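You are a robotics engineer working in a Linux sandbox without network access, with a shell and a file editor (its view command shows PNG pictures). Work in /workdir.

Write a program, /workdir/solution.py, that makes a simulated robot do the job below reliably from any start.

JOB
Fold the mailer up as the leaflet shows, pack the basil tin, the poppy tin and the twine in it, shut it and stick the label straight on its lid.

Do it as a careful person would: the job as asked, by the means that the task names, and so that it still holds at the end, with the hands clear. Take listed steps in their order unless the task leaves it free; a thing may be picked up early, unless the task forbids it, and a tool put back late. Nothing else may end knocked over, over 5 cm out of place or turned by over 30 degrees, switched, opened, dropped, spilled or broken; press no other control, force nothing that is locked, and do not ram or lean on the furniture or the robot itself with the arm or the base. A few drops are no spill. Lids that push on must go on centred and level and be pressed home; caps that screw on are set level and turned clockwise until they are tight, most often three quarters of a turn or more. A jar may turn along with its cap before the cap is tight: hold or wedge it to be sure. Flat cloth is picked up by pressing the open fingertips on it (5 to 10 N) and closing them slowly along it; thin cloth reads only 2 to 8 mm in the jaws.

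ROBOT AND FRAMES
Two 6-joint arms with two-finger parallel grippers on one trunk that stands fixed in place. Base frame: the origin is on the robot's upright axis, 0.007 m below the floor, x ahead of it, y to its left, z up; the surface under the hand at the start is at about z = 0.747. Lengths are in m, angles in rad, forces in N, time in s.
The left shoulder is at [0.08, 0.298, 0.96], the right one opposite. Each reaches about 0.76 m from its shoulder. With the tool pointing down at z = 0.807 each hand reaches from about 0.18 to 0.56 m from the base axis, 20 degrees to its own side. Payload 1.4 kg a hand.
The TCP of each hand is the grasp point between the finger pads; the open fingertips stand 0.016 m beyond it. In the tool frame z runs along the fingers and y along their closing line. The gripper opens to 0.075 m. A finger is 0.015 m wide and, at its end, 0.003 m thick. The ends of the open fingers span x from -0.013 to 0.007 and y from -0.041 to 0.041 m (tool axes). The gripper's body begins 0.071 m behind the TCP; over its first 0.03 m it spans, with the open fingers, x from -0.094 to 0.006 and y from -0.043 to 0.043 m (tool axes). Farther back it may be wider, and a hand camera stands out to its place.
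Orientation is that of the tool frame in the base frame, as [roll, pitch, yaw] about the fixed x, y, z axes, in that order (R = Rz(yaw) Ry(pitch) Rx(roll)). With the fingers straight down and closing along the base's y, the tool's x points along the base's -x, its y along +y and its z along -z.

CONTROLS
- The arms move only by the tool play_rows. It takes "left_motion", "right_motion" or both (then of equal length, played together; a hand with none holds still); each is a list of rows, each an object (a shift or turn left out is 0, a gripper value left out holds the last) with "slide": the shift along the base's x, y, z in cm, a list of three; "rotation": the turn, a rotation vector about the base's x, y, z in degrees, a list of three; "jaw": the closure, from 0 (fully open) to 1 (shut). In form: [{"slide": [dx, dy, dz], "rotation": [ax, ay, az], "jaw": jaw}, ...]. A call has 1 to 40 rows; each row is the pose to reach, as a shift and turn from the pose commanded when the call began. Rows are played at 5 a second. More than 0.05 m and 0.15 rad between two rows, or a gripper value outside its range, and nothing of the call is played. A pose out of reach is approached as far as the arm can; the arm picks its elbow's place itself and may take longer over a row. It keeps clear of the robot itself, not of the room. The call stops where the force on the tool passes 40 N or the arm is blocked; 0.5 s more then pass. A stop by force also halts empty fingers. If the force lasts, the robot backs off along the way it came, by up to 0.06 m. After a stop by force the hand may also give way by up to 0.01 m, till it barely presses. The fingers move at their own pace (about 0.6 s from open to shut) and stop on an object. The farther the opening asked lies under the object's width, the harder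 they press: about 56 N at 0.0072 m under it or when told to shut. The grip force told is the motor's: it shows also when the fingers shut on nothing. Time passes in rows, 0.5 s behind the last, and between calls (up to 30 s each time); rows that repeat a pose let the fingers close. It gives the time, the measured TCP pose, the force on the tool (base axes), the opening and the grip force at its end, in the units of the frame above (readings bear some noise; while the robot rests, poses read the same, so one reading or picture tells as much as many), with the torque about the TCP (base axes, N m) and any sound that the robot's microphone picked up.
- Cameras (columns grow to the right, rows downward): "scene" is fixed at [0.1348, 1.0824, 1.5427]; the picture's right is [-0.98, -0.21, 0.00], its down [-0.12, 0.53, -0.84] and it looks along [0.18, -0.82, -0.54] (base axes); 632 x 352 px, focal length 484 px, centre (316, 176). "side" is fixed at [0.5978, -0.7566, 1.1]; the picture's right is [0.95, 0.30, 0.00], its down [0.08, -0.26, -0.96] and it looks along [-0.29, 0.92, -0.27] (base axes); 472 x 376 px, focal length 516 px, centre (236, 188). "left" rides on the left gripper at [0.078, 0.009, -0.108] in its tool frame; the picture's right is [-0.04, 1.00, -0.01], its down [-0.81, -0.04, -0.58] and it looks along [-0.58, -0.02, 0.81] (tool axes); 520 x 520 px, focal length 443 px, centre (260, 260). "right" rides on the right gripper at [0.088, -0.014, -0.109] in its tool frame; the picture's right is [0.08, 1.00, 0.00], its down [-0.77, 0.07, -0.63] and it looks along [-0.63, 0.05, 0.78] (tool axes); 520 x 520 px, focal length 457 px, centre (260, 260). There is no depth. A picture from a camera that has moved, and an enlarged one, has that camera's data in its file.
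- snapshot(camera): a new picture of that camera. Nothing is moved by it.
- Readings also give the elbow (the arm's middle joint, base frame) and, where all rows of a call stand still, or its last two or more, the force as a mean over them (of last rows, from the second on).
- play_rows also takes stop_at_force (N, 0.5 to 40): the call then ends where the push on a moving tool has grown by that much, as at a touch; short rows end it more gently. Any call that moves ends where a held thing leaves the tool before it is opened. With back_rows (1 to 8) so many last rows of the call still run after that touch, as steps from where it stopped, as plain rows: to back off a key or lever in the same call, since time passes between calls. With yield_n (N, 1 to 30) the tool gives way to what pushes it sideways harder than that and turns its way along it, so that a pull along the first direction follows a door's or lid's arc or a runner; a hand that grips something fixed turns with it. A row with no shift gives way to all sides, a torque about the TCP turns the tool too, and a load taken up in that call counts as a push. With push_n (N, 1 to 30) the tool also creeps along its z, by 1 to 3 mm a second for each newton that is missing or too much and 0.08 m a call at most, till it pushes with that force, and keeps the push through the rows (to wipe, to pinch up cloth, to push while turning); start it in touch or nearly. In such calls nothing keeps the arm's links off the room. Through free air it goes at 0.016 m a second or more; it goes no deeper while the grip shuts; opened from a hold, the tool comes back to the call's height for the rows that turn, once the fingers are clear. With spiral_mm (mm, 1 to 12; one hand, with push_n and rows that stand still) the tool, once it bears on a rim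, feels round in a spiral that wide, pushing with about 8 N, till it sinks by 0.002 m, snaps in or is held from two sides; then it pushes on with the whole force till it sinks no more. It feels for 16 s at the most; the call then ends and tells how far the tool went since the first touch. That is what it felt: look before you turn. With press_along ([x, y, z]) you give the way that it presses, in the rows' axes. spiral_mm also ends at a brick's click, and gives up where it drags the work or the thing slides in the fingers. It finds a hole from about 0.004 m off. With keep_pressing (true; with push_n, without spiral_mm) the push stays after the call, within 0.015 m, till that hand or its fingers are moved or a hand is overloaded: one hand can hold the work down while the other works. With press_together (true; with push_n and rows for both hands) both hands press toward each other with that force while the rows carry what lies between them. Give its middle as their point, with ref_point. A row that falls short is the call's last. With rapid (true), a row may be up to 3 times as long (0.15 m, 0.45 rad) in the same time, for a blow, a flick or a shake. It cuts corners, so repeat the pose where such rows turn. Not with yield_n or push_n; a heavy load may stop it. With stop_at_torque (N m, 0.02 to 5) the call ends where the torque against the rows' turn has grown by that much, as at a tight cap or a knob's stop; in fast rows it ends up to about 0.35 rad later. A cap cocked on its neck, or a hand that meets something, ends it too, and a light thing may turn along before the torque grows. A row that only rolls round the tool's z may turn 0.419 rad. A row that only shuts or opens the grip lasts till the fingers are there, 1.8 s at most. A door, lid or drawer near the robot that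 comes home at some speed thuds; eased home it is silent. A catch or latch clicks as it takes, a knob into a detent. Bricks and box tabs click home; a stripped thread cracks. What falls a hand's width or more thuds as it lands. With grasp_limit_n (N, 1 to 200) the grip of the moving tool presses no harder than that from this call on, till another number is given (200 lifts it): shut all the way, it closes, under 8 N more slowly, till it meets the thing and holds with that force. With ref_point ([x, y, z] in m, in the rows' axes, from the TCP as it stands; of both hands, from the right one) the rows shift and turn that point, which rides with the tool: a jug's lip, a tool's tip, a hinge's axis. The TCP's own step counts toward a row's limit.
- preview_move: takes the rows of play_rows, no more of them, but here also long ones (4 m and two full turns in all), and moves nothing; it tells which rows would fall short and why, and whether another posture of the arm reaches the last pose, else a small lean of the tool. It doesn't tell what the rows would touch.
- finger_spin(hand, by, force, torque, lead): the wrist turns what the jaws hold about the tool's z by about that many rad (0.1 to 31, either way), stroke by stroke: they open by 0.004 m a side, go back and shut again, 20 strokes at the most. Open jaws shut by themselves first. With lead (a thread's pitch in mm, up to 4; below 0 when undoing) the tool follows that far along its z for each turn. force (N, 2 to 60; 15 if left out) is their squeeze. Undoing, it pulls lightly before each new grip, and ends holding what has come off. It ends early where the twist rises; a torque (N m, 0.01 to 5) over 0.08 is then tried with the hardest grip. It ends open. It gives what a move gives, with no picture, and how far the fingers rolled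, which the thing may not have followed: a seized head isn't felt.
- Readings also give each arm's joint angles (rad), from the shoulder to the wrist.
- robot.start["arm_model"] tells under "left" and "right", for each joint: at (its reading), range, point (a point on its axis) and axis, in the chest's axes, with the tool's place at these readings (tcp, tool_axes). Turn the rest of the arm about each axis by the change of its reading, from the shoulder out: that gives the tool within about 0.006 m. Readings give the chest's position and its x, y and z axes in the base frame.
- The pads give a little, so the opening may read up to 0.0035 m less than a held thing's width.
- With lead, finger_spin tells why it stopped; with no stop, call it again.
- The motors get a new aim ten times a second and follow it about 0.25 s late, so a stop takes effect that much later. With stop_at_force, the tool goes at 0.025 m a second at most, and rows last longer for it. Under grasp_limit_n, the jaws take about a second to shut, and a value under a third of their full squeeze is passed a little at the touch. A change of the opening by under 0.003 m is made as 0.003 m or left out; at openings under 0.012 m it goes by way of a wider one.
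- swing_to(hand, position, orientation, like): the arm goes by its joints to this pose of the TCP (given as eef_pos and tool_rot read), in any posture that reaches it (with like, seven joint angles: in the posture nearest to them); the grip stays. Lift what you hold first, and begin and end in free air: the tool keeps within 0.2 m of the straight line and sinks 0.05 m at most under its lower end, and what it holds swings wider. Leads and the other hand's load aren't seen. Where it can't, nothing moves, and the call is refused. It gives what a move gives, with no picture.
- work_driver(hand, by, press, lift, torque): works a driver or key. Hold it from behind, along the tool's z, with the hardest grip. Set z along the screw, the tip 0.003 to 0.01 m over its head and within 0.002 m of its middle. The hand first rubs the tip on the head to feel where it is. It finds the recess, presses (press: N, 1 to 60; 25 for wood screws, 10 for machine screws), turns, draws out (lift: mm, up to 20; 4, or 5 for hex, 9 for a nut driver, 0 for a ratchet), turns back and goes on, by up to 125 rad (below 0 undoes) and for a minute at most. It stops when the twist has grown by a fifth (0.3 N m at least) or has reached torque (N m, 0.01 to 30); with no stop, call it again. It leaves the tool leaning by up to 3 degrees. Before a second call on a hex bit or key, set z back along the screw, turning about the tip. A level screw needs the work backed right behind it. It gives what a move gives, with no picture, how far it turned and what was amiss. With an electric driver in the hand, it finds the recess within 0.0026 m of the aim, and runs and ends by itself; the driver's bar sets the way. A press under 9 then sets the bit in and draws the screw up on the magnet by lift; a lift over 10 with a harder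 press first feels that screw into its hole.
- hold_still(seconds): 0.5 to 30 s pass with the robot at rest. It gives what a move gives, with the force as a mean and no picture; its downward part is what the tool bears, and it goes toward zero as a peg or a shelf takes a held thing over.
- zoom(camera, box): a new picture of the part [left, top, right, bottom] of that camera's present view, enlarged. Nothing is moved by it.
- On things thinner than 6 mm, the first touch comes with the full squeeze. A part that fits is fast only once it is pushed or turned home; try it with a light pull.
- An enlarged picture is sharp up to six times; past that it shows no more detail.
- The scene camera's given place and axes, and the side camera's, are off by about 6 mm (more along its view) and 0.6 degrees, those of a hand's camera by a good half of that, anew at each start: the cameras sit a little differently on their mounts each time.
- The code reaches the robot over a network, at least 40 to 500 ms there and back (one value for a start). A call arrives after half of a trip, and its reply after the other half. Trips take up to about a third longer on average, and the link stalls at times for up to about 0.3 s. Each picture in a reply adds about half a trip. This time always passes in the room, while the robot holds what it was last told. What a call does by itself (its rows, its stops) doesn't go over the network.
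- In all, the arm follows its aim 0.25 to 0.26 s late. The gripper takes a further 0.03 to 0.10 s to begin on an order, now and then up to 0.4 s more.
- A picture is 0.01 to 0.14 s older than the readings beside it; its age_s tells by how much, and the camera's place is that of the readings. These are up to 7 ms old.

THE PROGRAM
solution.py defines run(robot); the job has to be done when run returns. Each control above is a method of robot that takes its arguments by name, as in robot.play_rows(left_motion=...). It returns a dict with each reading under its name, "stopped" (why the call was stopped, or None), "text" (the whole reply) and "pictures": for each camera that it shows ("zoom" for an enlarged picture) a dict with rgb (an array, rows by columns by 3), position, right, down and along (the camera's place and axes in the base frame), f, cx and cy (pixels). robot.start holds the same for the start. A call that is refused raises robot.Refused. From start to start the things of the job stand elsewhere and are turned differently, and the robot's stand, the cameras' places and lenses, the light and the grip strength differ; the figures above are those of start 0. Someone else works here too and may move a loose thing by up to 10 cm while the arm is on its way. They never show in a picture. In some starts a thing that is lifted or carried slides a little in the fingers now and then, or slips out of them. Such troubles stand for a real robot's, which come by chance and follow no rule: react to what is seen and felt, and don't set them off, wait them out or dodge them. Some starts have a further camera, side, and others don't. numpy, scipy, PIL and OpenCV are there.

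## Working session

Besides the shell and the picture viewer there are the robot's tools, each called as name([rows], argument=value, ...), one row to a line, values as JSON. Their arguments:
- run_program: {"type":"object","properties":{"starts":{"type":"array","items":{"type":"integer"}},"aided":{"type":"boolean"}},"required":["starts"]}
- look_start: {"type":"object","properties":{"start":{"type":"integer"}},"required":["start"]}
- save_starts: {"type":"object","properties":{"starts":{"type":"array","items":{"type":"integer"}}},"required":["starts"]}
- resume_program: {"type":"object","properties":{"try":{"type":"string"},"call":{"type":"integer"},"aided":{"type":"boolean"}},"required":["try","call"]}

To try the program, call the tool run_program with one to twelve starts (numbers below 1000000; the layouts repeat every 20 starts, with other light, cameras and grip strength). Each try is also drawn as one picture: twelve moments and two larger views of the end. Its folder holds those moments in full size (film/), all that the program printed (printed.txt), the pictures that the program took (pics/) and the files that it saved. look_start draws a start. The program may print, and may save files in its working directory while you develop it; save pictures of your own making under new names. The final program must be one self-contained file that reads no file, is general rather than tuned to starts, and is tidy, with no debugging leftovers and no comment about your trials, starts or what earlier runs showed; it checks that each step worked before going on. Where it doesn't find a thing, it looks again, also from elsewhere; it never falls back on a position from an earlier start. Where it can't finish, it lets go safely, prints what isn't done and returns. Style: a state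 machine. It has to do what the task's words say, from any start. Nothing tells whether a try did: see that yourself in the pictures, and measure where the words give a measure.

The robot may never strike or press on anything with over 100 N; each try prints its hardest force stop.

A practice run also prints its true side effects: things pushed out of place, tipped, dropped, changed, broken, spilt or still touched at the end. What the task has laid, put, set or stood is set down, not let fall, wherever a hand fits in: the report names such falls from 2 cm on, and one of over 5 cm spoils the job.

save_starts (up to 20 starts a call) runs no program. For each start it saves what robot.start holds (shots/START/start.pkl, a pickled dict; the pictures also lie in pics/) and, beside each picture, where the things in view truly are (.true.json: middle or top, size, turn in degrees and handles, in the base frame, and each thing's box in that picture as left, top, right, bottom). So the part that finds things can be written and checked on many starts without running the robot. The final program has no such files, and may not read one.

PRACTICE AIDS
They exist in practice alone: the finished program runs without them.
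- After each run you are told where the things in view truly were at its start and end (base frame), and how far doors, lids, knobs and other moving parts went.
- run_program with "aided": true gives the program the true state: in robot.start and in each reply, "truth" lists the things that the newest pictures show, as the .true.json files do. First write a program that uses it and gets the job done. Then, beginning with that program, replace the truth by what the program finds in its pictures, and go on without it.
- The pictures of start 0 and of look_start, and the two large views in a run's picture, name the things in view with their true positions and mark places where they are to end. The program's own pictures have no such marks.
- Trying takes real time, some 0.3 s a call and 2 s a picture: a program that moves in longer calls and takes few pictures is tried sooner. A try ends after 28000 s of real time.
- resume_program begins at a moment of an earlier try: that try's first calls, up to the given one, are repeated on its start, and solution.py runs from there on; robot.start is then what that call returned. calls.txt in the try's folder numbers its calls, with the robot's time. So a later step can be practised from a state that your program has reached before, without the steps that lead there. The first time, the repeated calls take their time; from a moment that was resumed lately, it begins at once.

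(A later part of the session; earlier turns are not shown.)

run_program(starts=[2,19,0,1,3,6,7,8,9,12,16,18], aided=true)

```text
start 2: the program ran to its end; ended at 900 s after 396 calls; force stops 0; side effects: none; picture: runs/074_start2/film.png
truly, at the start (base frame, m): mailer middle [0.374, -0.075, 0.751], turned -109.0 degrees; basil tin middle [0.609, 0.255, 0.758], turned -157.0 degrees; mailer inside top [0.378, -0.076, 0.752], turned -109.0 degrees; poppy tin middle [0.466, 0.165, 0.758], turned -39.0 degrees; twine middle [0.56, 0.115, 0.759], turned -62.0 degrees; label middle [0.435, -0.329, 0.824], turned -97.0 degrees; mailer right front ear middle [0.257, -0.165, 0.751], turned to -0.0 degrees (shut 90.0, open 0.0); mailer right outer wall middle [0.33, -0.199, 0.751], turned to -0.0 degrees (shut 90.0, open 0.0); mailer right wall top middle [0.32, -0.228, 0.751], turned to 0.0 degrees (shut 90.0, open 0.0); mailer right inner wall middle [0.31, -0.256, 0.751], turned to 0.0 degrees (shut 90.0, open 0.0); mailer front wall middle [0.297, -0.048, 0.751], turned to -0.0 degrees (shut 90.0, open 0.0); mailer right back ear middle [0.408, -0.218, 0.751], turned to 0.0 degrees (shut 90.0, open 0.0); mailer back wall middle [0.451, -0.102, 0.751], turned to -0.0 degrees (shut 90.0, open 0.0); mailer right lid wing middle [0.489, -0.235, 0.751], turned to 0.0 degrees (shut 90.0, open 0.0); label feeder middle [0.475, -0.334, 0.787], turned -97.0 degrees; mailer left front ear middle [0.339, 0.068, 0.751], turned to -0.0 degrees (shut 90.0, open 0.0)
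truly, at the end (base frame, m): mailer middle [0.342, -0.033, 0.751], turned -65.0 degrees; basil tin middle [0.562, 0.436, 0.758], turned -157.0 degrees; mailer inside top [0.346, -0.031, 0.752], turned -65.0 degrees; poppy tin middle [0.458, 0.431, 0.758], turned -84.0 degrees; twine middle [0.35, 0.46, 0.759], turned -61.0 degrees; label middle [0.435, -0.329, 0.824], turned -97.0 degrees; mailer left front ear middle [0.23, 0.047, 0.776], turned to -29.7 degrees (shut 90.0, open 0.0); mailer right front ear middle [0.333, -0.171, 0.776], turned to -29.7 degrees (shut 90.0, open 0.0); mailer left wall top middle [0.273, 0.114, 0.751], turned to -0.0 degrees (shut 90.0, open 0.0); mailer left outer wall middle [0.287, 0.086, 0.751], turned to 0.0 degrees (shut 90.0, open 0.0); mailer right wall top middle [0.412, -0.179, 0.751], turned to -0.2 degrees (shut 90.0, open 0.0); mailer right outer wall middle [0.398, -0.151, 0.751], turned to 0.0 degrees (shut 90.0, open 0.0); mailer left inner wall middle [0.261, 0.141, 0.751], turned to 0.0 degrees (shut 90.0, open 0.0); mailer right inner wall middle [0.424, -0.207, 0.751], turned to 0.2 degrees (shut 90.0, open 0.0); mailer front wall middle [0.292, -0.057, 0.778], turned to 85.3 degrees (shut 90.0, open 0.0); mailer right back ear middle [0.461, -0.113, 0.769], turned to 1.2 degrees (shut 90.0, open 0.0)
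truly, parts that move: mailer right front ear turns from 90 (shut) to 0 (open) degrees: -0 at the start, -42.6 to -0 on the way, -29.7 at the end; mailer right outer wall turns from 90 (shut) to 0 (open) degrees: -0 at the start, -0.1 to 4.2 on the way, 0 at the end; mailer right wall top turns from 90 (shut) to 0 (open) degrees: 0 at the start, -0.5 to 2.6 on the way, -0.2 at the end; mailer right inner wall turns from 90 (shut) to 0 (open) degrees: 0 at the start, 0 to 2.6 on the way, 0.2 at the end; mailer front wall turns from 90 (shut) to 0 (open) degrees: -0 at the start, -0 to 151.2 on the way, 85.3 at the end; mailer right back ear turns from 90 (shut) to 0 (open) degrees: 0 at the start, -1.5 to 1.2 on the way, 1.2 at the end; mailer back wall turns from 90 (shut) to 0 (open) degrees: -0 at the start, -0 to 85.8 on the way, 46.3 at the end; mailer right lid wing turns from 90 (shut) to 0 (open) degrees: 0 at the start, -1.3 to 0.1 on the way, -1.3 at the end
FIND CLEAR3 SQUARE LIFT2 FRONT2 BACK4

start 19: the program ran to its end; ended at 1352 s after 593 calls; force stops 1, the hardest at 50 N; side effects: none; picture: runs/074_start19/film.png
truly, at the start (base frame, m): mailer middle [0.303, -0.035, 0.744], turned -81.0 degrees; basil tin middle [0.541, 0.153, 0.751], turned -123.0 degrees; mailer inside top [0.307, -0.035, 0.746], turned -81.0 degrees; poppy tin middle [0.426, 0.274, 0.751], turned -94.0 degrees; twine middle [0.466, 0.162, 0.753], turned 57.0 degrees; label middle [0.311, -0.448, 0.818], turned -65.0 degrees; mailer right outer wall middle [0.323, -0.165, 0.744], turned to -0.0 degrees (shut 90.0, open 0.0); mailer right back ear middle [0.401, -0.146, 0.744], turned to 0.0 degrees (shut 90.0, open 0.0); mailer back wall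 middle [0.384, -0.023, 0.744], turned to -0.0 degrees (shut 90.0, open 0.0); mailer right wall top middle [0.327, -0.196, 0.744], turned to 0.0 degrees (shut 90.0, open 0.0); mailer right front ear middle [0.242, -0.17, 0.744], turned to -0.0 degrees (shut 90.0, open 0.0); mailer front wall middle [0.223, -0.048, 0.744], turned to -0.0 degrees (shut 90.0, open 0.0); mailer right inner wall middle [0.332, -0.225, 0.744], turned to 0.0 degrees (shut 90.0, open 0.0); mailer right lid wing middle [0.48, -0.122, 0.744], turned to 0.0 degrees (shut 90.0, open 0.0); mailer lid middle [0.463, -0.011, 0.744], turned to -0.0 degrees (shut 90.0, open 0.0); mailer left outer wall middle [0.284, 0.094, 0.744], turned to -0.0 degrees (shut 90.0, open 0.0)
truly, at the end (base frame, m): mailer middle [0.347, -0.012, 0.744], turned -92.0 degrees; basil tin middle [0.475, 0.422, 0.751], turned -122.0 degrees; mailer inside top [0.351, -0.013, 0.746], turned -92.0 degrees; poppy tin middle [0.514, 0.334, 0.751], turned -95.0 degrees; twine middle [0.406, 0.365, 0.753], turned 13.0 degrees; label middle [0.311, -0.448, 0.818], turned -65.0 degrees; mailer left lid wing middle [0.423, 0.096, 0.851], turned to 17.3 degrees (shut 90.0, open 0.0); mailer left inner wall middle [0.353, 0.128, 0.789], turned to 75.0 degrees (shut 90.0, open 0.0); mailer right lid wing middle [0.429, -0.125, 0.848], turned to -29.1 degrees (shut 90.0, open 0.0); mailer right front ear middle [0.307, -0.115, 0.774], turned to 78.5 degrees (shut 90.0, open 0.0); mailer left front ear middle [0.315, 0.093, 0.774], turned to 80.8 degrees (shut 90.0, open 0.0); mailer left wall top middle [0.354, 0.144, 0.766], turned to 36.0 degrees (shut 90.0, open 0.0); mailer right back ear middle [0.38, -0.117, 0.775], turned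 to 82.7 degrees (shut 90.0, open 0.0); mailer left outer wall middle [0.352, 0.117, 0.754], turned to 20.3 degrees (shut 90.0, open 0.0); mailer left back ear middle [0.388, 0.088, 0.775], turned to 83.5 degrees (shut 90.0, open 0.0); mailer tuck flap middle [0.435, -0.016, 0.924], turned to 10.1 degrees (shut 90.0, open 0.0)
truly, parts that move: mailer right outer wall turns from 90 (shut) to 0 (open) degrees: -0 at the start, -2 to 2.9 on the way, 0.1 at the end; mailer right back ear turns from 90 (shut) to 0 (open) degrees: 0 at the start, -1.4 to 155.8 on the way, 82.7 at the end; mailer back wall turns from 90 (shut) to 0 (open) degrees: -0 at the start, -0 to 133.9 on the way, 83.4 at the end; mailer right wall top turns from 90 (shut) to 0 (open) degrees: 0 at the start, -0.6 to 1.9 on the way, 1 at the end; mailer right front ear turns from 90 (shut) to 0 (open) degrees: -0 at the start, -28 to 146.9 on the way, 78.5 at the end; mailer front wall turns from 90 (shut) to 0 (open) degrees: -0 at the start, -0 to 147.2 on the way, 79.3 at the end; mailer right inner wall turns from 90 (shut) to 0 (open) degrees: 0 at the start, -0.1 to 2.4 on the way, 1.1 at the end; mailer right lid wing turns from 90 (shut) to 0 (open) degrees: 0 at the start, -58.5 to 0.1 on the way, -29.1 at the end
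Trouble in making room beside the blank: the basil tin has moved
Trouble in closing the left side: a move ended early: stopped in row 3 (left hand): the force on the tool passed its limit at 50 N (the readings are from after the stop); the commanded pose is now the measured one
Trouble in closing the left side: the mailer can't be made out
Trouble in closing the left side: a move ended early: out of reach
FIND CLEAR4 SQUARE LIFT4 FRONT BACK2 RIGHT_EARS LEFT_EARS LEFT_SIDE4

start 0: the program ran to its end; ended at 1495 s after 740 calls; force stops 0; side effects: none; picture: runs/074_start0/film.png
truly, at the start (base frame, m): mailer middle [0.306, 0.013, 0.749], turned -95.0 degrees; basil tin middle [0.525, 0.293, 0.756], turned -100.0 degrees; mailer inside top [0.31, 0.013, 0.75], turned -95.0 degrees; poppy tin middle [0.252, 0.364, 0.756], turned 78.0 degrees; twine middle [0.325, 0.318, 0.757], turned 119.0 degrees; label middle [0.506, -0.265, 0.822], turned -91.0 degrees; mailer front wall middle [0.225, 0.02, 0.749], turned to -0.0 degrees (shut 90.0, open 0.0); mailer right front ear middle [0.217, -0.103, 0.749], turned to -0.0 degrees (shut 90.0, open 0.0); mailer right outer wall middle [0.296, -0.117, 0.749], turned to -0.0 degrees (shut 90.0, open 0.0); mailer back wall middle [0.388, 0.007, 0.749], turned to -0.0 degrees (shut 90.0, open 0.0); mailer right wall top middle [0.294, -0.148, 0.749], turned to 0.0 degrees (shut 90.0, open 0.0); mailer right back ear middle [0.376, -0.116, 0.749], turned to 0.0 degrees (shut 90.0, open 0.0); mailer right inner wall middle [0.291, -0.178, 0.749], turned to 0.0 degrees (shut 90.0, open 0.0); mailer left inner wall middle [0.322, 0.205, 0.749], turned to 0.0 degrees (shut 90.0, open 0.0); mailer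 left front ear middle [0.236, 0.143, 0.749], turned to -0.0 degrees (shut 90.0, open 0.0); mailer left outer wall middle [0.317, 0.144, 0.749], turned to -0.0 degrees (shut 90.0, open 0.0)
truly, at the end (base frame, m): mailer middle [0.596, 0.065, 0.749], turned -92.0 degrees; basil tin middle [0.603, 0.011, 0.759], turned -68.0 degrees; mailer inside top [0.6, 0.065, 0.75], turned -92.0 degrees; poppy tin middle [0.593, 0.116, 0.759], turned -7.0 degrees; twine middle [0.565, 0.065, 0.76], turned 123.0 degrees; label middle [0.506, -0.265, 0.822], turned -91.0 degrees; mailer tuck flap middle [0.548, 0.066, 0.858], turned to 67.5 degrees (shut 90.0, open 0.0); mailer front wall middle [0.543, 0.066, 0.776], turned to 90.6 degrees (shut 90.0, open 0.0); mailer left front ear middle [0.569, 0.166, 0.775], turned to 89.5 degrees (shut 90.0, open 0.0); mailer left lid wing middle [0.6, 0.152, 0.822], turned to 103.0 degrees (shut 90.0, open 0.0); mailer left wall top middle [0.599, 0.165, 0.804], turned to 80.4 degrees (shut 90.0, open 0.0); label feeder middle [0.546, -0.266, 0.785], turned -91.0 degrees; mailer lid middle [0.61, 0.064, 0.837], turned to 50.8 degrees (shut 90.0, open 0.0); mailer left inner wall middle [0.599, 0.161, 0.778], turned to 98.8 degrees (shut 90.0, open 0.0); mailer left outer wall middle [0.6, 0.168, 0.776], turned to 89.6 degrees (shut 90.0, open 0.0); mailer right lid wing middle [0.594, -0.028, 0.822], turned to 87.7 degrees (shut 90.0, open 0.0)
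truly, parts that move: mailer front wall turns from 90 (shut) to 0 (open) degrees: -0 at the start, -0 to 159.8 on the way, 90.6 at the end; mailer right front ear turns from 90 (shut) to 0 (open) degrees: -0 at the start, -73 to 147.2 on the way, 89.5 at the end; mailer right outer wall turns from 90 (shut) to 0 (open) degrees: -0 at the start, -0 to 90.4 on the way, 89.6 at the end; mailer back wall turns from 90 (shut) to 0 (open) degrees: -0 at the start, -0 to 92.8 on the way, 89.9 at the end; mailer right wall top turns from 90 (shut) to 0 (open) degrees: 0 at the start, -0.4 to 98.3 on the way, 81 at the end; mailer right back ear turns from 90 (shut) to 0 (open) degrees: 0 at the start, -2.9 to 152.4 on the way, 89.5 at the end; mailer right inner wall turns from 90 (shut) to 0 (open) degrees: 0 at the start, 0 to 100.5 on the way, 98.1 at the end; mailer left inner wall turns from 90 (shut) to 0 (open) degrees: 0 at the start, -0.1 to 106.2 on the way, 98.8 at the end
Trouble in shutting the lid: the lid slipped out of the fingers
Trouble in shutting the lid: the lid slipped out of the fingers
Trouble in shutting the lid: the lid slipped out of the fingers
Not done: shutting the lid; sticking the label on; pressing the label down
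label at [ -80.8 -332.2   73.3] 0.7
FIND CLEAR2 SQUARE LIFT2 FRONT3 BACK RIGHT_EARS LEFT_EARS LEFT_SIDE RIGHT_SIDE BASIL POPPY TWINE WING FLAP SHUT4

start 1: the program ran to its end; ended at 1229 s after 620 calls; force stops 0; side effects: none; picture: runs/074_start1/film.png
truly, at the start (base frame, m): mailer middle [0.393, 0.017, 0.745], turned -107.0 degrees; basil tin middle [0.491, 0.324, 0.753], turned 137.0 degrees; mailer inside top [0.397, 0.015, 0.746], turned -107.0 degrees; poppy tin middle [0.601, 0.297, 0.753], turned -107.0 degrees; twine middle [0.254, 0.337, 0.753], turned 67.0 degrees; label middle [0.474, -0.239, 0.818], turned -109.0 degrees; mailer right front ear middle [0.28, -0.078, 0.745], turned to -0.0 degrees (shut 90.0, open 0.0); mailer left front ear middle [0.353, 0.158, 0.745], turned to -0.0 degrees (shut 90.0, open 0.0); mailer right outer wall middle [0.354, -0.109, 0.745], turned to -0.0 degrees (shut 90.0, open 0.0); mailer front wall middle [0.315, 0.041, 0.745], turned to -0.0 degrees (shut 90.0, open 0.0); mailer right wall top middle [0.345, -0.138, 0.745], turned to 0.0 degrees (shut 90.0, open 0.0); mailer left inner wall middle [0.45, 0.2, 0.745], turned to 0.0 degrees (shut 90.0, open 0.0); mailer right inner wall middle [0.336, -0.167, 0.745], turned to 0.0 degrees (shut 90.0, open 0.0); mailer left wall top middle [0.441, 0.171, 0.745], turned to 0.0 degrees (shut 90.0, open 0.0); mailer left outer wall middle [0.432, 0.142, 0.745], turned to -0.0 degrees (shut 90.0, open 0.0); mailer right back ear middle [0.433, -0.125, 0.745], turned to 0.0 degrees (shut 90.0, open 0.0)
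truly, at the end (base frame, m): mailer middle [0.232, 0.117, 0.745], turned -96.0 degrees; basil tin middle [0.519, 0.396, 0.753], turned 136.0 degrees; mailer inside top [0.236, 0.117, 0.746], turned -96.0 degrees; poppy tin middle [0.484, 0.484, 0.753], turned -107.0 degrees; twine middle [0.416, 0.426, 0.753], turned 52.0 degrees; label middle [0.474, -0.239, 0.818], turned -109.0 degrees; mailer left inner wall middle [0.243, 0.234, 0.806], turned to 69.2 degrees (shut 90.0, open 0.0); mailer left wall top middle [0.246, 0.257, 0.789], turned to 33.1 degrees (shut 90.0, open 0.0); mailer left lid wing middle [0.327, 0.22, 0.849], turned to 7.1 degrees (shut 90.0, open 0.0); mailer right front ear middle [0.187, 0.015, 0.773], turned to 75.0 degrees (shut 90.0, open 0.0); mailer left front ear middle [0.208, 0.224, 0.774], turned to 79.9 degrees (shut 90.0, open 0.0); mailer right lid wing middle [0.308, -0.003, 0.848], turned to -1.3 degrees (shut 90.0, open 0.0); mailer left outer wall middle [0.244, 0.239, 0.765], turned to 48.0 degrees (shut 90.0, open 0.0); mailer left back ear middle [0.282, 0.216, 0.777], turned to 82.3 degrees (shut 90.0, open 0.0); mailer right back ear middle [0.262, 0.01, 0.777], turned to 80.1 degrees (shut 90.0, open 0.0); mailer right wall top middle [0.216, -0.044, 0.745], turned to -0.0 degrees (shut 90.0, open 0.0)
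truly, parts that move: mailer right front ear turns from 90 (shut) to 0 (open) degrees: -0 at the start, -28.7 to 142 on the way, 75 at the end; mailer left front ear turns from 90 (shut) to 0 (open) degrees: -0 at the start, -28.7 to 149.6 on the way, 79.9 at the end; mailer right outer wall turns from 90 (shut) to 0 (open) degrees: -0 at the start, -0.1 to 6.2 on the way, 0 at the end; mailer front wall turns from 90 (shut) to 0 (open) degrees: -0 at the start, -0 to 147.5 on the way, 82.9 at the end; mailer right wall top turns from 90 (shut) to 0 (open) degrees: 0 at the start, -0.7 to 3.3 on the way, -0 at the end; mailer left inner wall turns from 90 (shut) to 0 (open) degrees: 0 at the start, 0 to 122.6 on the way, 69.2 at the end; mailer right inner wall turns from 90 (shut) to 0 (open) degrees: 0 at the start, 0 to 3.1 on the way, 0 at the end; mailer left wall top turns from 90 (shut) to 0 (open) degrees: 0 at the start, -0.1 to 66.5 on the way, 33.1 at the end
Trouble in closing the left side: a move ended early: out of reach
Trouble in closing the left side: a move ended early: out of reach
FIND CLEAR3 SQUARE LIFT4 FRONT3 BACK2 RIGHT_EARS LEFT_EARS LEFT_SIDE4

start 3: the program ran to its end; ended at 1205 s after 546 calls; force stops 2, the hardest at 54 N; side effects: none; picture: runs/074_start3/film.png
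truly, at the start (base frame, m): mailer middle [0.465, -0.16, 0.736], turned -87.0 degrees; basil tin middle [0.578, 0.253, 0.744], turned -86.0 degrees; mailer inside top [0.469, -0.16, 0.737], turned -87.0 degrees; poppy tin middle [0.679, 0.151, 0.744], turned 71.0 degrees; twine middle [0.607, 0.117, 0.745], turned -59.0 degrees; label middle [0.678, -0.401, 0.809], turned -87.0 degrees; mailer front wall middle [0.384, -0.165, 0.736], turned to -0.0 degrees (shut 90.0, open 0.0); mailer right front ear middle [0.393, -0.288, 0.736], turned to -0.0 degrees (shut 90.0, open 0.0); mailer left front ear middle [0.378, -0.042, 0.736], turned to -0.0 degrees (shut 90.0, open 0.0); mailer right outer wall middle [0.473, -0.291, 0.736], turned to -0.0 degrees (shut 90.0, open 0.0); mailer left outer wall middle [0.458, -0.03, 0.736], turned to -0.0 degrees (shut 90.0, open 0.0); mailer right wall top middle [0.475, -0.322, 0.736], turned to 0.0 degrees (shut 90.0, open 0.0); mailer left wall top middle [0.456, 0.001, 0.736], turned to 0.0 degrees (shut 90.0, open 0.0); mailer right inner wall middle [0.477, -0.352, 0.736], turned to 0.0 degrees (shut 90.0, open 0.0); mailer back wall middle [0.547, -0.155, 0.736], turned to -0.0 degrees (shut 90.0, open 0.0); mailer left inner wall middle [0.454, 0.032, 0.736], turned to 0.0 degrees (shut 90.0, open 0.0)
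truly, at the end (base frame, m): mailer middle [0.409, -0.029, 0.736], turned -90.0 degrees; basil tin middle [0.564, 0.301, 0.744], turned -85.0 degrees; mailer inside top [0.413, -0.029, 0.737], turned -90.0 degrees; poppy tin middle [0.356, 0.335, 0.744], turned 73.0 degrees; twine middle [0.458, 0.301, 0.745], turned -59.0 degrees; label middle [0.678, -0.401, 0.809], turned -87.0 degrees; mailer left lid wing middle [0.455, 0.081, 0.844], turned to 25.9 degrees (shut 90.0, open 0.0); mailer right lid wing middle [0.463, -0.141, 0.844], turned to 0.1 degrees (shut 90.0, open 0.0); mailer left wall top middle [0.409, 0.071, 0.791], turned to 90.6 degrees (shut 90.0, open 0.0); mailer right front ear middle [0.377, -0.135, 0.763], turned to 76.1 degrees (shut 90.0, open 0.0); mailer left front ear middle [0.377, 0.071, 0.763], turned to 89.4 degrees (shut 90.0, open 0.0); mailer tuck flap middle [0.463, -0.029, 0.92], turned to -0.0 degrees (shut 90.0, open 0.0); mailer left outer wall middle [0.409, 0.074, 0.764], turned to 89.5 degrees (shut 90.0, open 0.0); mailer left inner wall middle [0.409, 0.067, 0.764], turned to 88.6 degrees (shut 90.0, open 0.0); mailer right back ear middle [0.44, -0.132, 0.762], turned to 81.6 degrees (shut 90.0, open 0.0); mailer left back ear middle [0.439, 0.071, 0.762], turned to 89.5 degrees (shut 90.0, open 0.0)
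truly, parts that move: mailer front wall turns from 90 (shut) to 0 (open) degrees: -0 at the start, -0 to 160.3 on the way, 88.2 at the end; mailer right front ear turns from 90 (shut) to 0 (open) degrees: -0 at the start, -75.6 to 143.5 on the way, 76.1 at the end; mailer left front ear turns from 90 (shut) to 0 (open) degrees: -0 at the start, -75.6 to 150.5 on the way, 89.4 at the end; mailer right outer wall turns from 90 (shut) to 0 (open) degrees: -0 at the start, -0 to 2.5 on the way, 0.1 at the end; mailer left outer wall turns from 90 (shut) to 0 (open) degrees: -0 at the start, -0.1 to 92 on the way, 89.5 at the end; mailer right wall top turns from 90 (shut) to 0 (open) degrees: 0 at the start, -0.3 to 1.1 on the way, -0.1 at the end; mailer left wall top turns from 90 (shut) to 0 (open) degrees: 0 at the start, -0.1 to 96.9 on the way, 90.6 at the end; mailer right inner wall turns from 90 (shut) to 0 (open) degrees: 0 at the start, 0 to 1.1 on the way, 0.3 at the end
Trouble in closing the left side: a move ended early: stopped in row 2 (left hand): the force on the tool passed its limit at 40 N (the readings are from after the stop); the commanded pose is now the measured one
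Trouble in closing the left side: a move ended early: stopped in row 1 (left hand): the force on the tool passed its limit at 54 N (the readings are from after the stop); the commanded pose is now the measured one
FIND CLEAR3 SQUARE LIFT3 FRONT BACK RIGHT_EARS LEFT_EARS LEFT_SIDE4

start 6: the program ran to its end; ended at 1064 s after 502 calls; force stops 0; side effects: none; picture: runs/074_start6/film.png
truly, at the start (base frame, m): mailer middle [0.388, 0.162, 0.747], turned -86.0 degrees; basil tin middle [0.44, 0.577, 0.754], turned -178.0 degrees; mailer inside top [0.392, 0.162, 0.748], turned -86.0 degrees; poppy tin middle [0.52, 0.435, 0.754], turned 171.0 degrees; twine middle [0.451, 0.35, 0.755], turned -159.0 degrees; label middle [0.636, -0.093, 0.82], turned -84.0 degrees; mailer right front ear middle [0.316, 0.033, 0.747], turned to -0.0 degrees (shut 90.0, open 0.0); mailer front wall middle [0.307, 0.157, 0.747], turned to -0.0 degrees (shut 90.0, open 0.0); mailer left inner wall middle [0.376, 0.354, 0.747], turned to 0.0 degrees (shut 90.0, open 0.0); mailer left wall top middle [0.378, 0.323, 0.747], turned to 0.0 degrees (shut 90.0, open 0.0); mailer right outer wall middle [0.397, 0.031, 0.747], turned to -0.0 degrees (shut 90.0, open 0.0); mailer left front ear middle [0.3, 0.28, 0.747], turned to -0.0 degrees (shut 90.0, open 0.0); mailer left outer wall middle [0.38, 0.293, 0.747], turned to -0.0 degrees (shut 90.0, open 0.0); mailer right wall top middle [0.399, 0.0, 0.747], turned to 0.0 degrees (shut 90.0, open 0.0); mailer right inner wall middle [0.401, -0.03, 0.747], turned to 0.0 degrees (shut 90.0, open 0.0); mailer left back ear middle [0.46, 0.29, 0.747], turned to 0.0 degrees (shut 90.0, open 0.0)
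truly, at the end (base frame, m): mailer middle [0.383, 0.066, 0.747], turned -92.0 degrees; basil tin middle [0.44, 0.577, 0.754], turned -178.0 degrees; mailer inside top [0.387, 0.066, 0.748], turned -92.0 degrees; poppy tin middle [0.52, 0.435, 0.754], turned 171.0 degrees; twine middle [0.416, 0.428, 0.755], turned -129.0 degrees; label middle [0.636, -0.093, 0.82], turned -84.0 degrees; mailer left inner wall middle [0.387, 0.18, 0.807], turned to 67.9 degrees (shut 90.0, open 0.0); mailer left wall top middle [0.388, 0.204, 0.793], turned to 38.0 degrees (shut 90.0, open 0.0); mailer right front ear middle [0.345, -0.039, 0.775], turned to 74.6 degrees (shut 90.0, open 0.0); mailer left front ear middle [0.353, 0.171, 0.775], turned to 81.3 degrees (shut 90.0, open 0.0); mailer right lid wing middle [0.466, -0.049, 0.85], turned to 0.1 degrees (shut 90.0, open 0.0); mailer left lid wing middle [0.473, 0.175, 0.85], turned to 1.7 degrees (shut 90.0, open 0.0); mailer left outer wall middle [0.387, 0.187, 0.768], turned to 50.6 degrees (shut 90.0, open 0.0); mailer right back ear middle [0.42, -0.04, 0.779], turned to 78.5 degrees (shut 90.0, open 0.0); mailer left back ear middle [0.427, 0.167, 0.779], turned to 83.6 degrees (shut 90.0, open 0.0); mailer right outer wall middle [0.378, -0.065, 0.747], turned to 0.5 degrees (shut 90.0, open 0.0)
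truly, parts that move: mailer right front ear turns from 90 (shut) to 0 (open) degrees: -0 at the start, -34.7 to 142.3 on the way, 74.6 at the end; mailer front wall turns from 90 (shut) to 0 (open) degrees: -0 at the start, -0 to 149.1 on the way, 83.7 at the end; mailer left inner wall turns from 90 (shut) to 0 (open) degrees: 0 at the start, 0 to 114.6 on the way, 67.9 at the end; mailer left wall top turns from 90 (shut) to 0 (open) degrees: 0 at the start, -0.1 to 71.6 on the way, 38 at the end; mailer right outer wall turns from 90 (shut) to 0 (open) degrees: -0 at the start, -0 to 3.4 on the way, 0.5 at the end; mailer left front ear turns from 90 (shut) to 0 (open) degrees: -0 at the start, -34.7 to 147.8 on the way, 81.3 at the end; mailer left outer wall turns from 90 (shut) to 0 (open) degrees: -0 at the start, -2.6 to 94 on the way, 50.6 at the end; mailer right wall top turns from 90 (shut) to 0 (open) degrees: 0 at the start, -0.4 to 3 on the way, 1 at the end
Trouble in closing the left side: a move ended early: out of reach
Trouble in closing the left side: a move ended early: stopped in row 1 (left hand): the arm was blocked (hand on the robot's body); the commanded pose is now the measured one
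FIND CLEAR SQUARE LIFT2 FRONT2 BACK RIGHT_EARS LEFT_EARS LEFT_SIDE4

start 7: the program ran to its end; ended at 1114 s after 492 calls; force stops 1, the hardest at 40 N; side effects: none; picture: runs/074_start7/film.png
truly, at the start (base frame, m): mailer middle [0.33, -0.185, 0.741], turned -111.0 degrees; basil tin middle [0.343, 0.053, 0.749], turned 91.0 degrees; mailer inside top [0.334, -0.186, 0.743], turned -111.0 degrees; poppy tin middle [0.516, 0.036, 0.749], turned 156.0 degrees; twine middle [0.598, 0.068, 0.75], turned -89.0 degrees; label middle [0.463, -0.467, 0.815], turned -70.0 degrees; mailer right outer wall middle [0.284, -0.307, 0.741], turned to -0.0 degrees (shut 90.0, open 0.0); mailer right wall top middle [0.274, -0.336, 0.741], turned to 0.0 degrees (shut 90.0, open 0.0); mailer right front ear middle [0.212, -0.272, 0.741], turned to -0.0 degrees (shut 90.0, open 0.0); mailer right back ear middle [0.362, -0.329, 0.741], turned to 0.0 degrees (shut 90.0, open 0.0); mailer front wall middle [0.254, -0.156, 0.741], turned to -0.0 degrees (shut 90.0, open 0.0); mailer back wall middle [0.407, -0.213, 0.741], turned to -0.0 degrees (shut 90.0, open 0.0); mailer right inner wall middle [0.263, -0.365, 0.741], turned to 0.0 degrees (shut 90.0, open 0.0); mailer right lid wing middle [0.443, -0.347, 0.741], turned to 0.0 degrees (shut 90.0, open 0.0); mailer lid middle [0.482, -0.241, 0.741], turned to -0.0 degrees (shut 90.0, open 0.0); mailer left outer wall middle [0.376, -0.062, 0.741], turned to -0.0 degrees (shut 90.0, open 0.0)
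truly, at the end (base frame, m): mailer middle [0.399, -0.014, 0.741], turned -92.0 degrees; basil tin middle [0.525, 0.299, 0.749], turned 120.0 degrees; mailer inside top [0.403, -0.015, 0.743], turned -92.0 degrees; poppy tin middle [0.413, 0.329, 0.749], turned 156.0 degrees; twine middle [0.485, 0.389, 0.75], turned -89.0 degrees; label middle [0.463, -0.467, 0.815], turned -70.0 degrees; mailer right lid wing middle [0.451, -0.128, 0.85], turned to 0.0 degrees (shut 90.0, open 0.0); mailer left lid wing middle [0.456, 0.096, 0.85], turned to 4.5 degrees (shut 90.0, open 0.0); mailer left wall top middle [0.402, 0.086, 0.797], turned to 80.6 degrees (shut 90.0, open 0.0); mailer right front ear middle [0.364, -0.118, 0.768], turned to 79.1 degrees (shut 90.0, open 0.0); mailer left front ear middle [0.37, 0.087, 0.768], turned to 89.5 degrees (shut 90.0, open 0.0); mailer left outer wall middle [0.402, 0.089, 0.769], turned to 89.6 degrees (shut 90.0, open 0.0); mailer left inner wall middle [0.402, 0.082, 0.771], turned to 98.5 degrees (shut 90.0, open 0.0); mailer tuck flap middle [0.456, -0.016, 0.925], turned to 0.0 degrees (shut 90.0, open 0.0); mailer right back ear middle [0.426, -0.118, 0.768], turned to 82.0 degrees (shut 90.0, open 0.0); mailer left back ear middle [0.433, 0.085, 0.768], turned to 89.5 degrees (shut 90.0, open 0.0)
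truly, parts that move: mailer right outer wall turns from 90 (shut) to 0 (open) degrees: -0 at the start, -0.1 to 4.2 on the way, 0.1 at the end; mailer right wall top turns from 90 (shut) to 0 (open) degrees: 0 at the start, -0.3 to 2.5 on the way, -0 at the end; mailer right front ear turns from 90 (shut) to 0 (open) degrees: -0 at the start, -73 to 145.9 on the way, 79.1 at the end; mailer right back ear turns from 90 (shut) to 0 (open) degrees: 0 at the start, -2.9 to 152.6 on the way, 82 at the end; mailer front wall turns from 90 (shut) to 0 (open) degrees: -0 at the start, -0 to 159.7 on the way, 87.9 at the end; mailer back wall turns from 90 (shut) to 0 (open) degrees: -0 at the start, -0 to 89.2 on the way, 89.2 at the end; mailer right inner wall turns from 90 (shut) to 0 (open) degrees: 0 at the start, 0 to 2.4 on the way, 0 at the end; mailer right lid wing turns from 90 (shut) to 0 (open) degrees: 0 at the start, 0 to 0.1 on the way, 0 at the end
Trouble in closing the left side: a move ended early: stopped in row 2 (left hand): the force on the tool passed its limit at 40 N (the readings are from after the stop); the commanded pose is now the measured one
FIND CLEAR3 SQUARE LIFT2 FRONT2 BACK RIGHT_EARS LEFT_EARS LEFT_SIDE4

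start 8: the program ran to its end; ended at 735 s after 355 calls; force stops 0; side effects: none; picture: runs/074_start8/film.png
truly, at the start (base frame, m): mailer middle [0.33, 0.018, 0.738], turned -101.0 degrees; basil tin middle [0.263, 0.258, 0.745], turned 45.0 degrees; mailer inside top [0.334, 0.017, 0.74], turned -101.0 degrees; poppy tin middle [0.381, 0.295, 0.745], turned -13.0 degrees; twine middle [0.615, 0.238, 0.747], turned 51.0 degrees; label middle [0.423, -0.281, 0.812], turned -112.0 degrees; mailer right outer wall middle [0.305, -0.111, 0.738], turned to -0.0 degrees (shut 90.0, open 0.0); mailer right wall top middle [0.299, -0.141, 0.738], turned to 0.0 degrees (shut 90.0, open 0.0); mailer right back ear middle [0.385, -0.119, 0.738], turned to 0.0 degrees (shut 90.0, open 0.0); mailer right inner wall middle [0.293, -0.171, 0.738], turned to 0.0 degrees (shut 90.0, open 0.0); mailer right front ear middle [0.227, -0.088, 0.738], turned to -0.0 degrees (shut 90.0, open 0.0); mailer back wall middle [0.41, 0.002, 0.738], turned to -0.0 degrees (shut 90.0, open 0.0); mailer front wall middle [0.25, 0.033, 0.738], turned to -0.0 degrees (shut 90.0, open 0.0); mailer right lid wing middle [0.468, -0.123, 0.738], turned to 0.0 degrees (shut 90.0, open 0.0); mailer left front ear middle [0.275, 0.154, 0.738], turned to -0.0 degrees (shut 90.0, open 0.0); mailer lid middle [0.488, -0.013, 0.738], turned to -0.0 degrees (shut 90.0, open 0.0)
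truly, at the end (base frame, m): mailer middle [0.366, 0.035, 0.739], turned -75.0 degrees; basil tin middle [0.45, 0.454, 0.745], turned 105.0 degrees; mailer inside top [0.37, 0.036, 0.74], turned -75.0 degrees; poppy tin middle [0.555, 0.424, 0.745], turned -13.0 degrees; twine middle [0.33, 0.452, 0.747], turned 51.0 degrees; label middle [0.423, -0.281, 0.812], turned -112.0 degrees; mailer right front ear middle [0.335, -0.101, 0.762], turned to -9.1 degrees (shut 90.0, open 0.0); mailer left lid wing middle [0.46, 0.175, 0.818], turned to 16.6 degrees (shut 90.0, open 0.0); mailer left front ear middle [0.27, 0.136, 0.762], turned to -12.0 degrees (shut 90.0, open 0.0); mailer left back ear middle [0.404, 0.173, 0.756], turned to -1.4 degrees (shut 90.0, open 0.0); mailer left wall top middle [0.324, 0.191, 0.739], turned to -0.0 degrees (shut 90.0, open 0.0); mailer left outer wall middle [0.332, 0.161, 0.739], turned to 0.1 degrees (shut 90.0, open 0.0); mailer left inner wall middle [0.316, 0.22, 0.739], turned to 0.0 degrees (shut 90.0, open 0.0); mailer right outer wall middle [0.4, -0.092, 0.739], turned to 0.0 degrees (shut 90.0, open 0.0); mailer right wall top middle [0.408, -0.122, 0.739], turned to -0.2 degrees (shut 90.0, open 0.0); mailer right inner wall middle [0.416, -0.151, 0.739], turned to 0.2 degrees (shut 90.0, open 0.0)
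truly, parts that move: mailer right outer wall turns from 90 (shut) to 0 (open) degrees: -0 at the start, -0.1 to 5.6 on the way, 0 at the end; mailer right wall top turns from 90 (shut) to 0 (open) degrees: 0 at the start, -0.5 to 3.6 on the way, -0.2 at the end; mailer right back ear turns from 90 (shut) to 0 (open) degrees: 0 at the start, -6.3 to 1 on the way, 1 at the end; mailer right inner wall turns from 90 (shut) to 0 (open) degrees: 0 at the start, -0.8 to 3.9 on the way, 0.2 at the end; mailer right front ear turns from 90 (shut) to 0 (open) degrees: -0 at the start, -29.2 to -0 on the way, -9.1 at the end; mailer back wall turns from 90 (shut) to 0 (open) degrees: -0 at the start, -0 to 85.9 on the way, 52.2 at the end; mailer front wall turns from 90 (shut) to 0 (open) degrees: -0 at the start, -0 to 147.5 on the way, 72.5 at the end; mailer right lid wing turns from 90 (shut) to 0 (open) degrees: 0 at the start, -1.5 to 0.1 on the way, -1.5 at the end
FIND CLEAR3 SQUARE LIFT2 FRONT BACK4

start 9: the program ran to its end; ended at 1406 s after 654 calls; force stops 0; side effects: none; picture: runs/074_start9/film.png
truly, at the start (base frame, m): mailer middle [0.257, 0.149, 0.744], turned -94.0 degrees; basil tin middle [0.422, 0.43, 0.751], turned -14.0 degrees; mailer inside top [0.261, 0.149, 0.745], turned -94.0 degrees; poppy tin middle [0.454, 0.338, 0.751], turned 88.0 degrees; twine middle [0.303, 0.492, 0.752], turned -102.0 degrees; label middle [0.492, -0.186, 0.817], turned -101.0 degrees; mailer right outer wall middle [0.247, 0.018, 0.744], turned to -0.0 degrees (shut 90.0, open 0.0); mailer right wall top middle [0.245, -0.013, 0.744], turned to 0.0 degrees (shut 90.0, open 0.0); mailer right back ear middle [0.328, 0.02, 0.744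], turned to 0.0 degrees (shut 90.0, open 0.0); mailer right inner wall middle [0.243, -0.043, 0.744], turned to 0.0 degrees (shut 90.0, open 0.0); mailer right front ear middle [0.168, 0.031, 0.744], turned to -0.0 degrees (shut 90.0, open 0.0); mailer back wall middle [0.338, 0.143, 0.744], turned to -0.0 degrees (shut 90.0, open 0.0); mailer left wall top middle [0.268, 0.31, 0.744], turned to 0.0 degrees (shut 90.0, open 0.0); mailer left inner wall middle [0.27, 0.34, 0.744], turned to 0.0 degrees (shut 90.0, open 0.0); mailer left outer wall middle [0.266, 0.279, 0.744], turned to -0.0 degrees (shut 90.0, open 0.0); mailer right lid wing middle [0.411, 0.026, 0.744], turned to 0.0 degrees (shut 90.0, open 0.0)
truly, at the end (base frame, m): mailer middle [0.349, 0.191, 0.744], turned -94.0 degrees; basil tin middle [0.408, 0.442, 0.751], turned -14.0 degrees; mailer inside top [0.353, 0.19, 0.745], turned -94.0 degrees; poppy tin middle [0.514, 0.442, 0.751], turned 87.0 degrees; twine middle [0.303, 0.492, 0.752], turned -102.0 degrees; label middle [0.492, -0.186, 0.817], turned -101.0 degrees; mailer left inner wall middle [0.357, 0.303, 0.803], turned to 69.1 degrees (shut 90.0, open 0.0); mailer left wall top middle [0.359, 0.328, 0.79], turned to 39.2 degrees (shut 90.0, open 0.0); mailer right front ear middle [0.307, 0.088, 0.773], turned to 75.9 degrees (shut 90.0, open 0.0); mailer left front ear middle [0.322, 0.297, 0.773], turned to 80.5 degrees (shut 90.0, open 0.0); mailer right lid wing middle [0.428, 0.073, 0.847], turned to -1.3 degrees (shut 90.0, open 0.0); mailer left lid wing middle [0.442, 0.296, 0.847], turned to 4.2 degrees (shut 90.0, open 0.0); mailer left outer wall middle [0.358, 0.311, 0.765], turned to 50.9 degrees (shut 90.0, open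 0.0); mailer right back ear middle [0.382, 0.085, 0.776], turned to 81.4 degrees (shut 90.0, open 0.0); mailer left back ear middle [0.396, 0.291, 0.776], turned to 82.1 degrees (shut 90.0, open 0.0); mailer right wall top middle [0.338, 0.029, 0.744], turned to 1.2 degrees (shut 90.0, open 0.0)
truly, parts that move: mailer right outer wall turns from 90 (shut) to 0 (open) degrees: -0 at the start, -0 to 3 on the way, 0.7 at the end; mailer right wall top turns from 90 (shut) to 0 (open) degrees: 0 at the start, -0.7 to 2.8 on the way, 1.2 at the end; mailer right back ear turns from 90 (shut) to 0 (open) degrees: 0 at the start, -2.7 to 153.4 on the way, 81.4 at the end; mailer right inner wall turns from 90 (shut) to 0 (open) degrees: 0 at the start, 0 to 3.3 on the way, 1.3 at the end; mailer right front ear turns from 90 (shut) to 0 (open) degrees: -0 at the start, -29.1 to 143.4 on the way, 75.9 at the end; mailer back wall turns from 90 (shut) to 0 (open) degrees: -0 at the start, -0 to 91.1 on the way, 72.2 at the end; mailer left wall top turns from 90 (shut) to 0 (open) degrees: 0 at the start, -0.1 to 73.6 on the way, 39.2 at the end; mailer left inner wall turns from 90 (shut) to 0 (open) degrees: 0 at the start, 0 to 118 on the way, 69.1 at the end
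Trouble in lifting the lid off the table: a move ended early: stopped in row 7 (left hand): the arm was blocked; the commanded pose is now the measured one
Trouble in raising the back wall: a move ended early: stopped in row 5 (left hand): the arm was blocked; the commanded pose is now the measured one
Trouble in closing the left side: a move ended early: out of reach
Trouble in closing the left side: a move ended early: out of reach
FIND CLEAR2 SQUARE LIFT4 FRONT3 BACK3 RIGHT_EARS LEFT_EARS LEFT_SIDE4

start 12: the program ran to its end; ended at 1728 s after 848 calls; force stops 2, the hardest at 45 N; side effects: none; picture: runs/074_start12/film.png
truly, at the start (base frame, m): mailer middle [0.28, -0.038, 0.741], turned -94.0 degrees; basil tin middle [0.48, 0.193, 0.748], turned -18.0 degrees; mailer inside top [0.284, -0.038, 0.742], turned -94.0 degrees; poppy tin middle [0.599, 0.181, 0.748], turned -43.0 degrees; twine middle [0.672, 0.34, 0.749], turned -25.0 degrees; label middle [0.513, -0.249, 0.814], turned -114.0 degrees; mailer right back ear middle [0.351, -0.167, 0.741], turned to 0.0 degrees (shut 90.0, open 0.0); mailer right outer wall middle [0.27, -0.169, 0.741], turned to -0.0 degrees (shut 90.0, open 0.0); mailer back wall middle [0.361, -0.044, 0.741], turned to -0.0 degrees (shut 90.0, open 0.0); mailer right wall top middle [0.268, -0.199, 0.741], turned to 0.0 degrees (shut 90.0, open 0.0); mailer right inner wall middle [0.266, -0.23, 0.741], turned to 0.0 degrees (shut 90.0, open 0.0); mailer right front ear middle [0.191, -0.156, 0.741], turned to -0.0 degrees (shut 90.0, open 0.0); mailer right lid wing middle [0.434, -0.161, 0.741], turned to 0.0 degrees (shut 90.0, open 0.0); mailer front wall middle [0.199, -0.032, 0.741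], turned to -0.0 degrees (shut 90.0, open 0.0); mailer lid middle [0.441, -0.05, 0.741], turned to -0.0 degrees (shut 90.0, open 0.0); mailer left back ear middle [0.369, 0.079, 0.741], turned to 0.0 degrees (shut 90.0, open 0.0)
truly, at the end (base frame, m): mailer middle [0.438, 0.022, 0.741], turned -87.0 degrees; basil tin middle [0.447, -0.024, 0.751], turned -33.0 degrees; mailer inside top [0.442, 0.022, 0.742], turned -87.0 degrees; poppy tin middle [0.445, 0.069, 0.751], turned -40.0 degrees; twine middle [0.415, 0.02, 0.752], turned -22.0 degrees; label middle [0.498, -0.25, 0.813], turned -113.0 degrees; mailer right wall top middle [0.443, -0.078, 0.796], turned to 80.5 degrees (shut 90.0, open 0.0); mailer right front ear middle [0.412, -0.079, 0.767], turned to 89.5 degrees (shut 90.0, open 0.0); mailer right lid wing middle [0.443, -0.07, 0.773], turned to 88.9 degrees (shut 90.0, open 0.0); mailer right outer wall middle [0.443, -0.081, 0.768], turned to 89.6 degrees (shut 90.0, open 0.0); mailer right inner wall middle [0.443, -0.074, 0.77], turned to 98.6 degrees (shut 90.0, open 0.0); mailer front wall middle [0.384, 0.02, 0.768], turned to 89.2 degrees (shut 90.0, open 0.0); mailer tuck flap middle [0.387, 0.02, 0.767], turned to 88.0 degrees (shut 90.0, open 0.0); mailer right back ear middle [0.473, -0.076, 0.766], turned to 89.5 degrees (shut 90.0, open 0.0); mailer lid middle [0.439, 0.022, 0.793], turned to 91.5 degrees (shut 90.0, open 0.0); mailer back wall middle [0.492, 0.025, 0.768], turned to 91.0 degrees (shut 90.0, open 0.0)
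truly, parts that move: mailer right back ear turns from 90 (shut) to 0 (open) degrees: 0 at the start, -2.7 to 154 on the way, 89.5 at the end; mailer right outer wall turns from 90 (shut) to 0 (open) degrees: -0 at the start, -0 to 90.5 on the way, 89.6 at the end; mailer back wall turns from 90 (shut) to 0 (open) degrees: -0 at the start, -0 to 91.4 on the way, 91 at the end; mailer right wall top turns from 90 (shut) to 0 (open) degrees: 0 at the start, -0.4 to 98.6 on the way, 80.5 at the end; mailer right inner wall turns from 90 (shut) to 0 (open) degrees: 0 at the start, 0 to 105.8 on the way, 98.6 at the end; mailer right front ear turns from 90 (shut) to 0 (open) degrees: -0 at the start, -64.5 to 143.4 on the way, 89.5 at the end; mailer right lid wing turns from 90 (shut) to 0 (open) degrees: 0 at the start, 0 to 167.2 on the way, 88.9 at the end; mailer front wall turns from 90 (shut) to 0 (open) degrees: -0 at the start, -0 to 157.7 on the way, 89.2 at the end
Trouble in raising the back wall: a move ended early: stopped in row 4 (left hand): the force on the tool passed its limit at 40 N (the readings are from after the stop); the commanded pose is now the measured one
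Trouble in closing the right side: a move ended early: stopped in row 2 (right hand): the force on the tool passed its limit at 45 N (the readings are from after the stop); the commanded pose is now the measured one
Trouble in sticking the label on: the label is not in the fingers
Trouble in sticking the label on: the label is not in the fingers
Trouble in sticking the label on: the label is not in the fingers
Not done: sticking the label on; pressing the label down
label at [  47.1 -274.8   72.5] -25.6
FIND CLEAR2 SQUARE LIFT4 FRONT2 BACK2 RIGHT_EARS LEFT_EARS LEFT_SIDE RIGHT_SIDE2 BASIL POPPY TWINE2 WING FLAP SHUT LABEL3

start 16: the program ran to its end; ended at 800 s after 349 calls; force stops 0; side effects: none; picture: runs/074_start16/film.png
truly, at the start (base frame, m): mailer middle [0.346, 0.18, 0.742], turned -94.0 degrees; basil tin middle [0.514, 0.418, 0.749], turned -172.0 degrees; mailer inside top [0.35, 0.18, 0.743], turned -94.0 degrees; poppy tin middle [0.342, 0.429, 0.749], turned -162.0 degrees; twine middle [0.35, 0.486, 0.751], turned -178.0 degrees; label middle [0.477, -0.143, 0.816], turned -106.0 degrees; mailer right front ear middle [0.257, 0.063, 0.742], turned to -0.0 degrees (shut 90.0, open 0.0); mailer left inner wall middle [0.36, 0.372, 0.742], turned to 0.0 degrees (shut 90.0, open 0.0); mailer right wall top middle [0.334, 0.019, 0.742], turned to 0.0 degrees (shut 90.0, open 0.0); mailer right outer wall middle [0.336, 0.05, 0.742], turned to -0.0 degrees (shut 90.0, open 0.0); mailer left front ear middle [0.275, 0.309, 0.742], turned to -0.0 degrees (shut 90.0, open 0.0); mailer left wall top middle [0.358, 0.342, 0.742], turned to 0.0 degrees (shut 90.0, open 0.0); mailer right inner wall middle [0.332, -0.011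, 0.742], turned to 0.0 degrees (shut 90.0, open 0.0); mailer left outer wall middle [0.355, 0.311, 0.742], turned to -0.0 degrees (shut 90.0, open 0.0); mailer front wall middle [0.265, 0.186, 0.742], turned to -0.0 degrees (shut 90.0, open 0.0); mailer right back ear middle [0.417, 0.051, 0.742], turned to 0.0 degrees (shut 90.0, open 0.0)
truly, at the end (base frame, m): mailer middle [0.395, 0.127, 0.742], turned -99.0 degrees; basil tin middle [0.514, 0.418, 0.749], turned -172.0 degrees; mailer inside top [0.399, 0.127, 0.743], turned -99.0 degrees; poppy tin middle [0.342, 0.429, 0.749], turned -162.0 degrees; twine middle [0.35, 0.486, 0.751], turned -178.0 degrees; label middle [0.477, -0.143, 0.816], turned -106.0 degrees; mailer right front ear middle [0.34, 0.028, 0.773], turned to 72.7 degrees (shut 90.0, open 0.0); mailer left front ear middle [0.351, 0.259, 0.767], turned to -5.2 degrees (shut 90.0, open 0.0); mailer left lid wing middle [0.514, 0.222, 0.839], turned to 16.0 degrees (shut 90.0, open 0.0); mailer right back ear middle [0.426, 0.018, 0.776], turned to 80.7 degrees (shut 90.0, open 0.0); mailer right lid wing middle [0.486, 0.0, 0.836], turned to -1.0 degrees (shut 90.0, open 0.0); mailer left back ear middle [0.457, 0.222, 0.776], turned to 82.1 degrees (shut 90.0, open 0.0); mailer right wall top middle [0.371, -0.033, 0.742], turned to -0.0 degrees (shut 90.0, open 0.0); mailer right outer wall middle [0.376, -0.002, 0.742], turned to 0.0 degrees (shut 90.0, open 0.0); mailer left wall top middle [0.419, 0.287, 0.742], turned to -0.1 degrees (shut 90.0, open 0.0); mailer left outer wall middle [0.415, 0.257, 0.742], turned to 0.0 degrees (shut 90.0, open 0.0)
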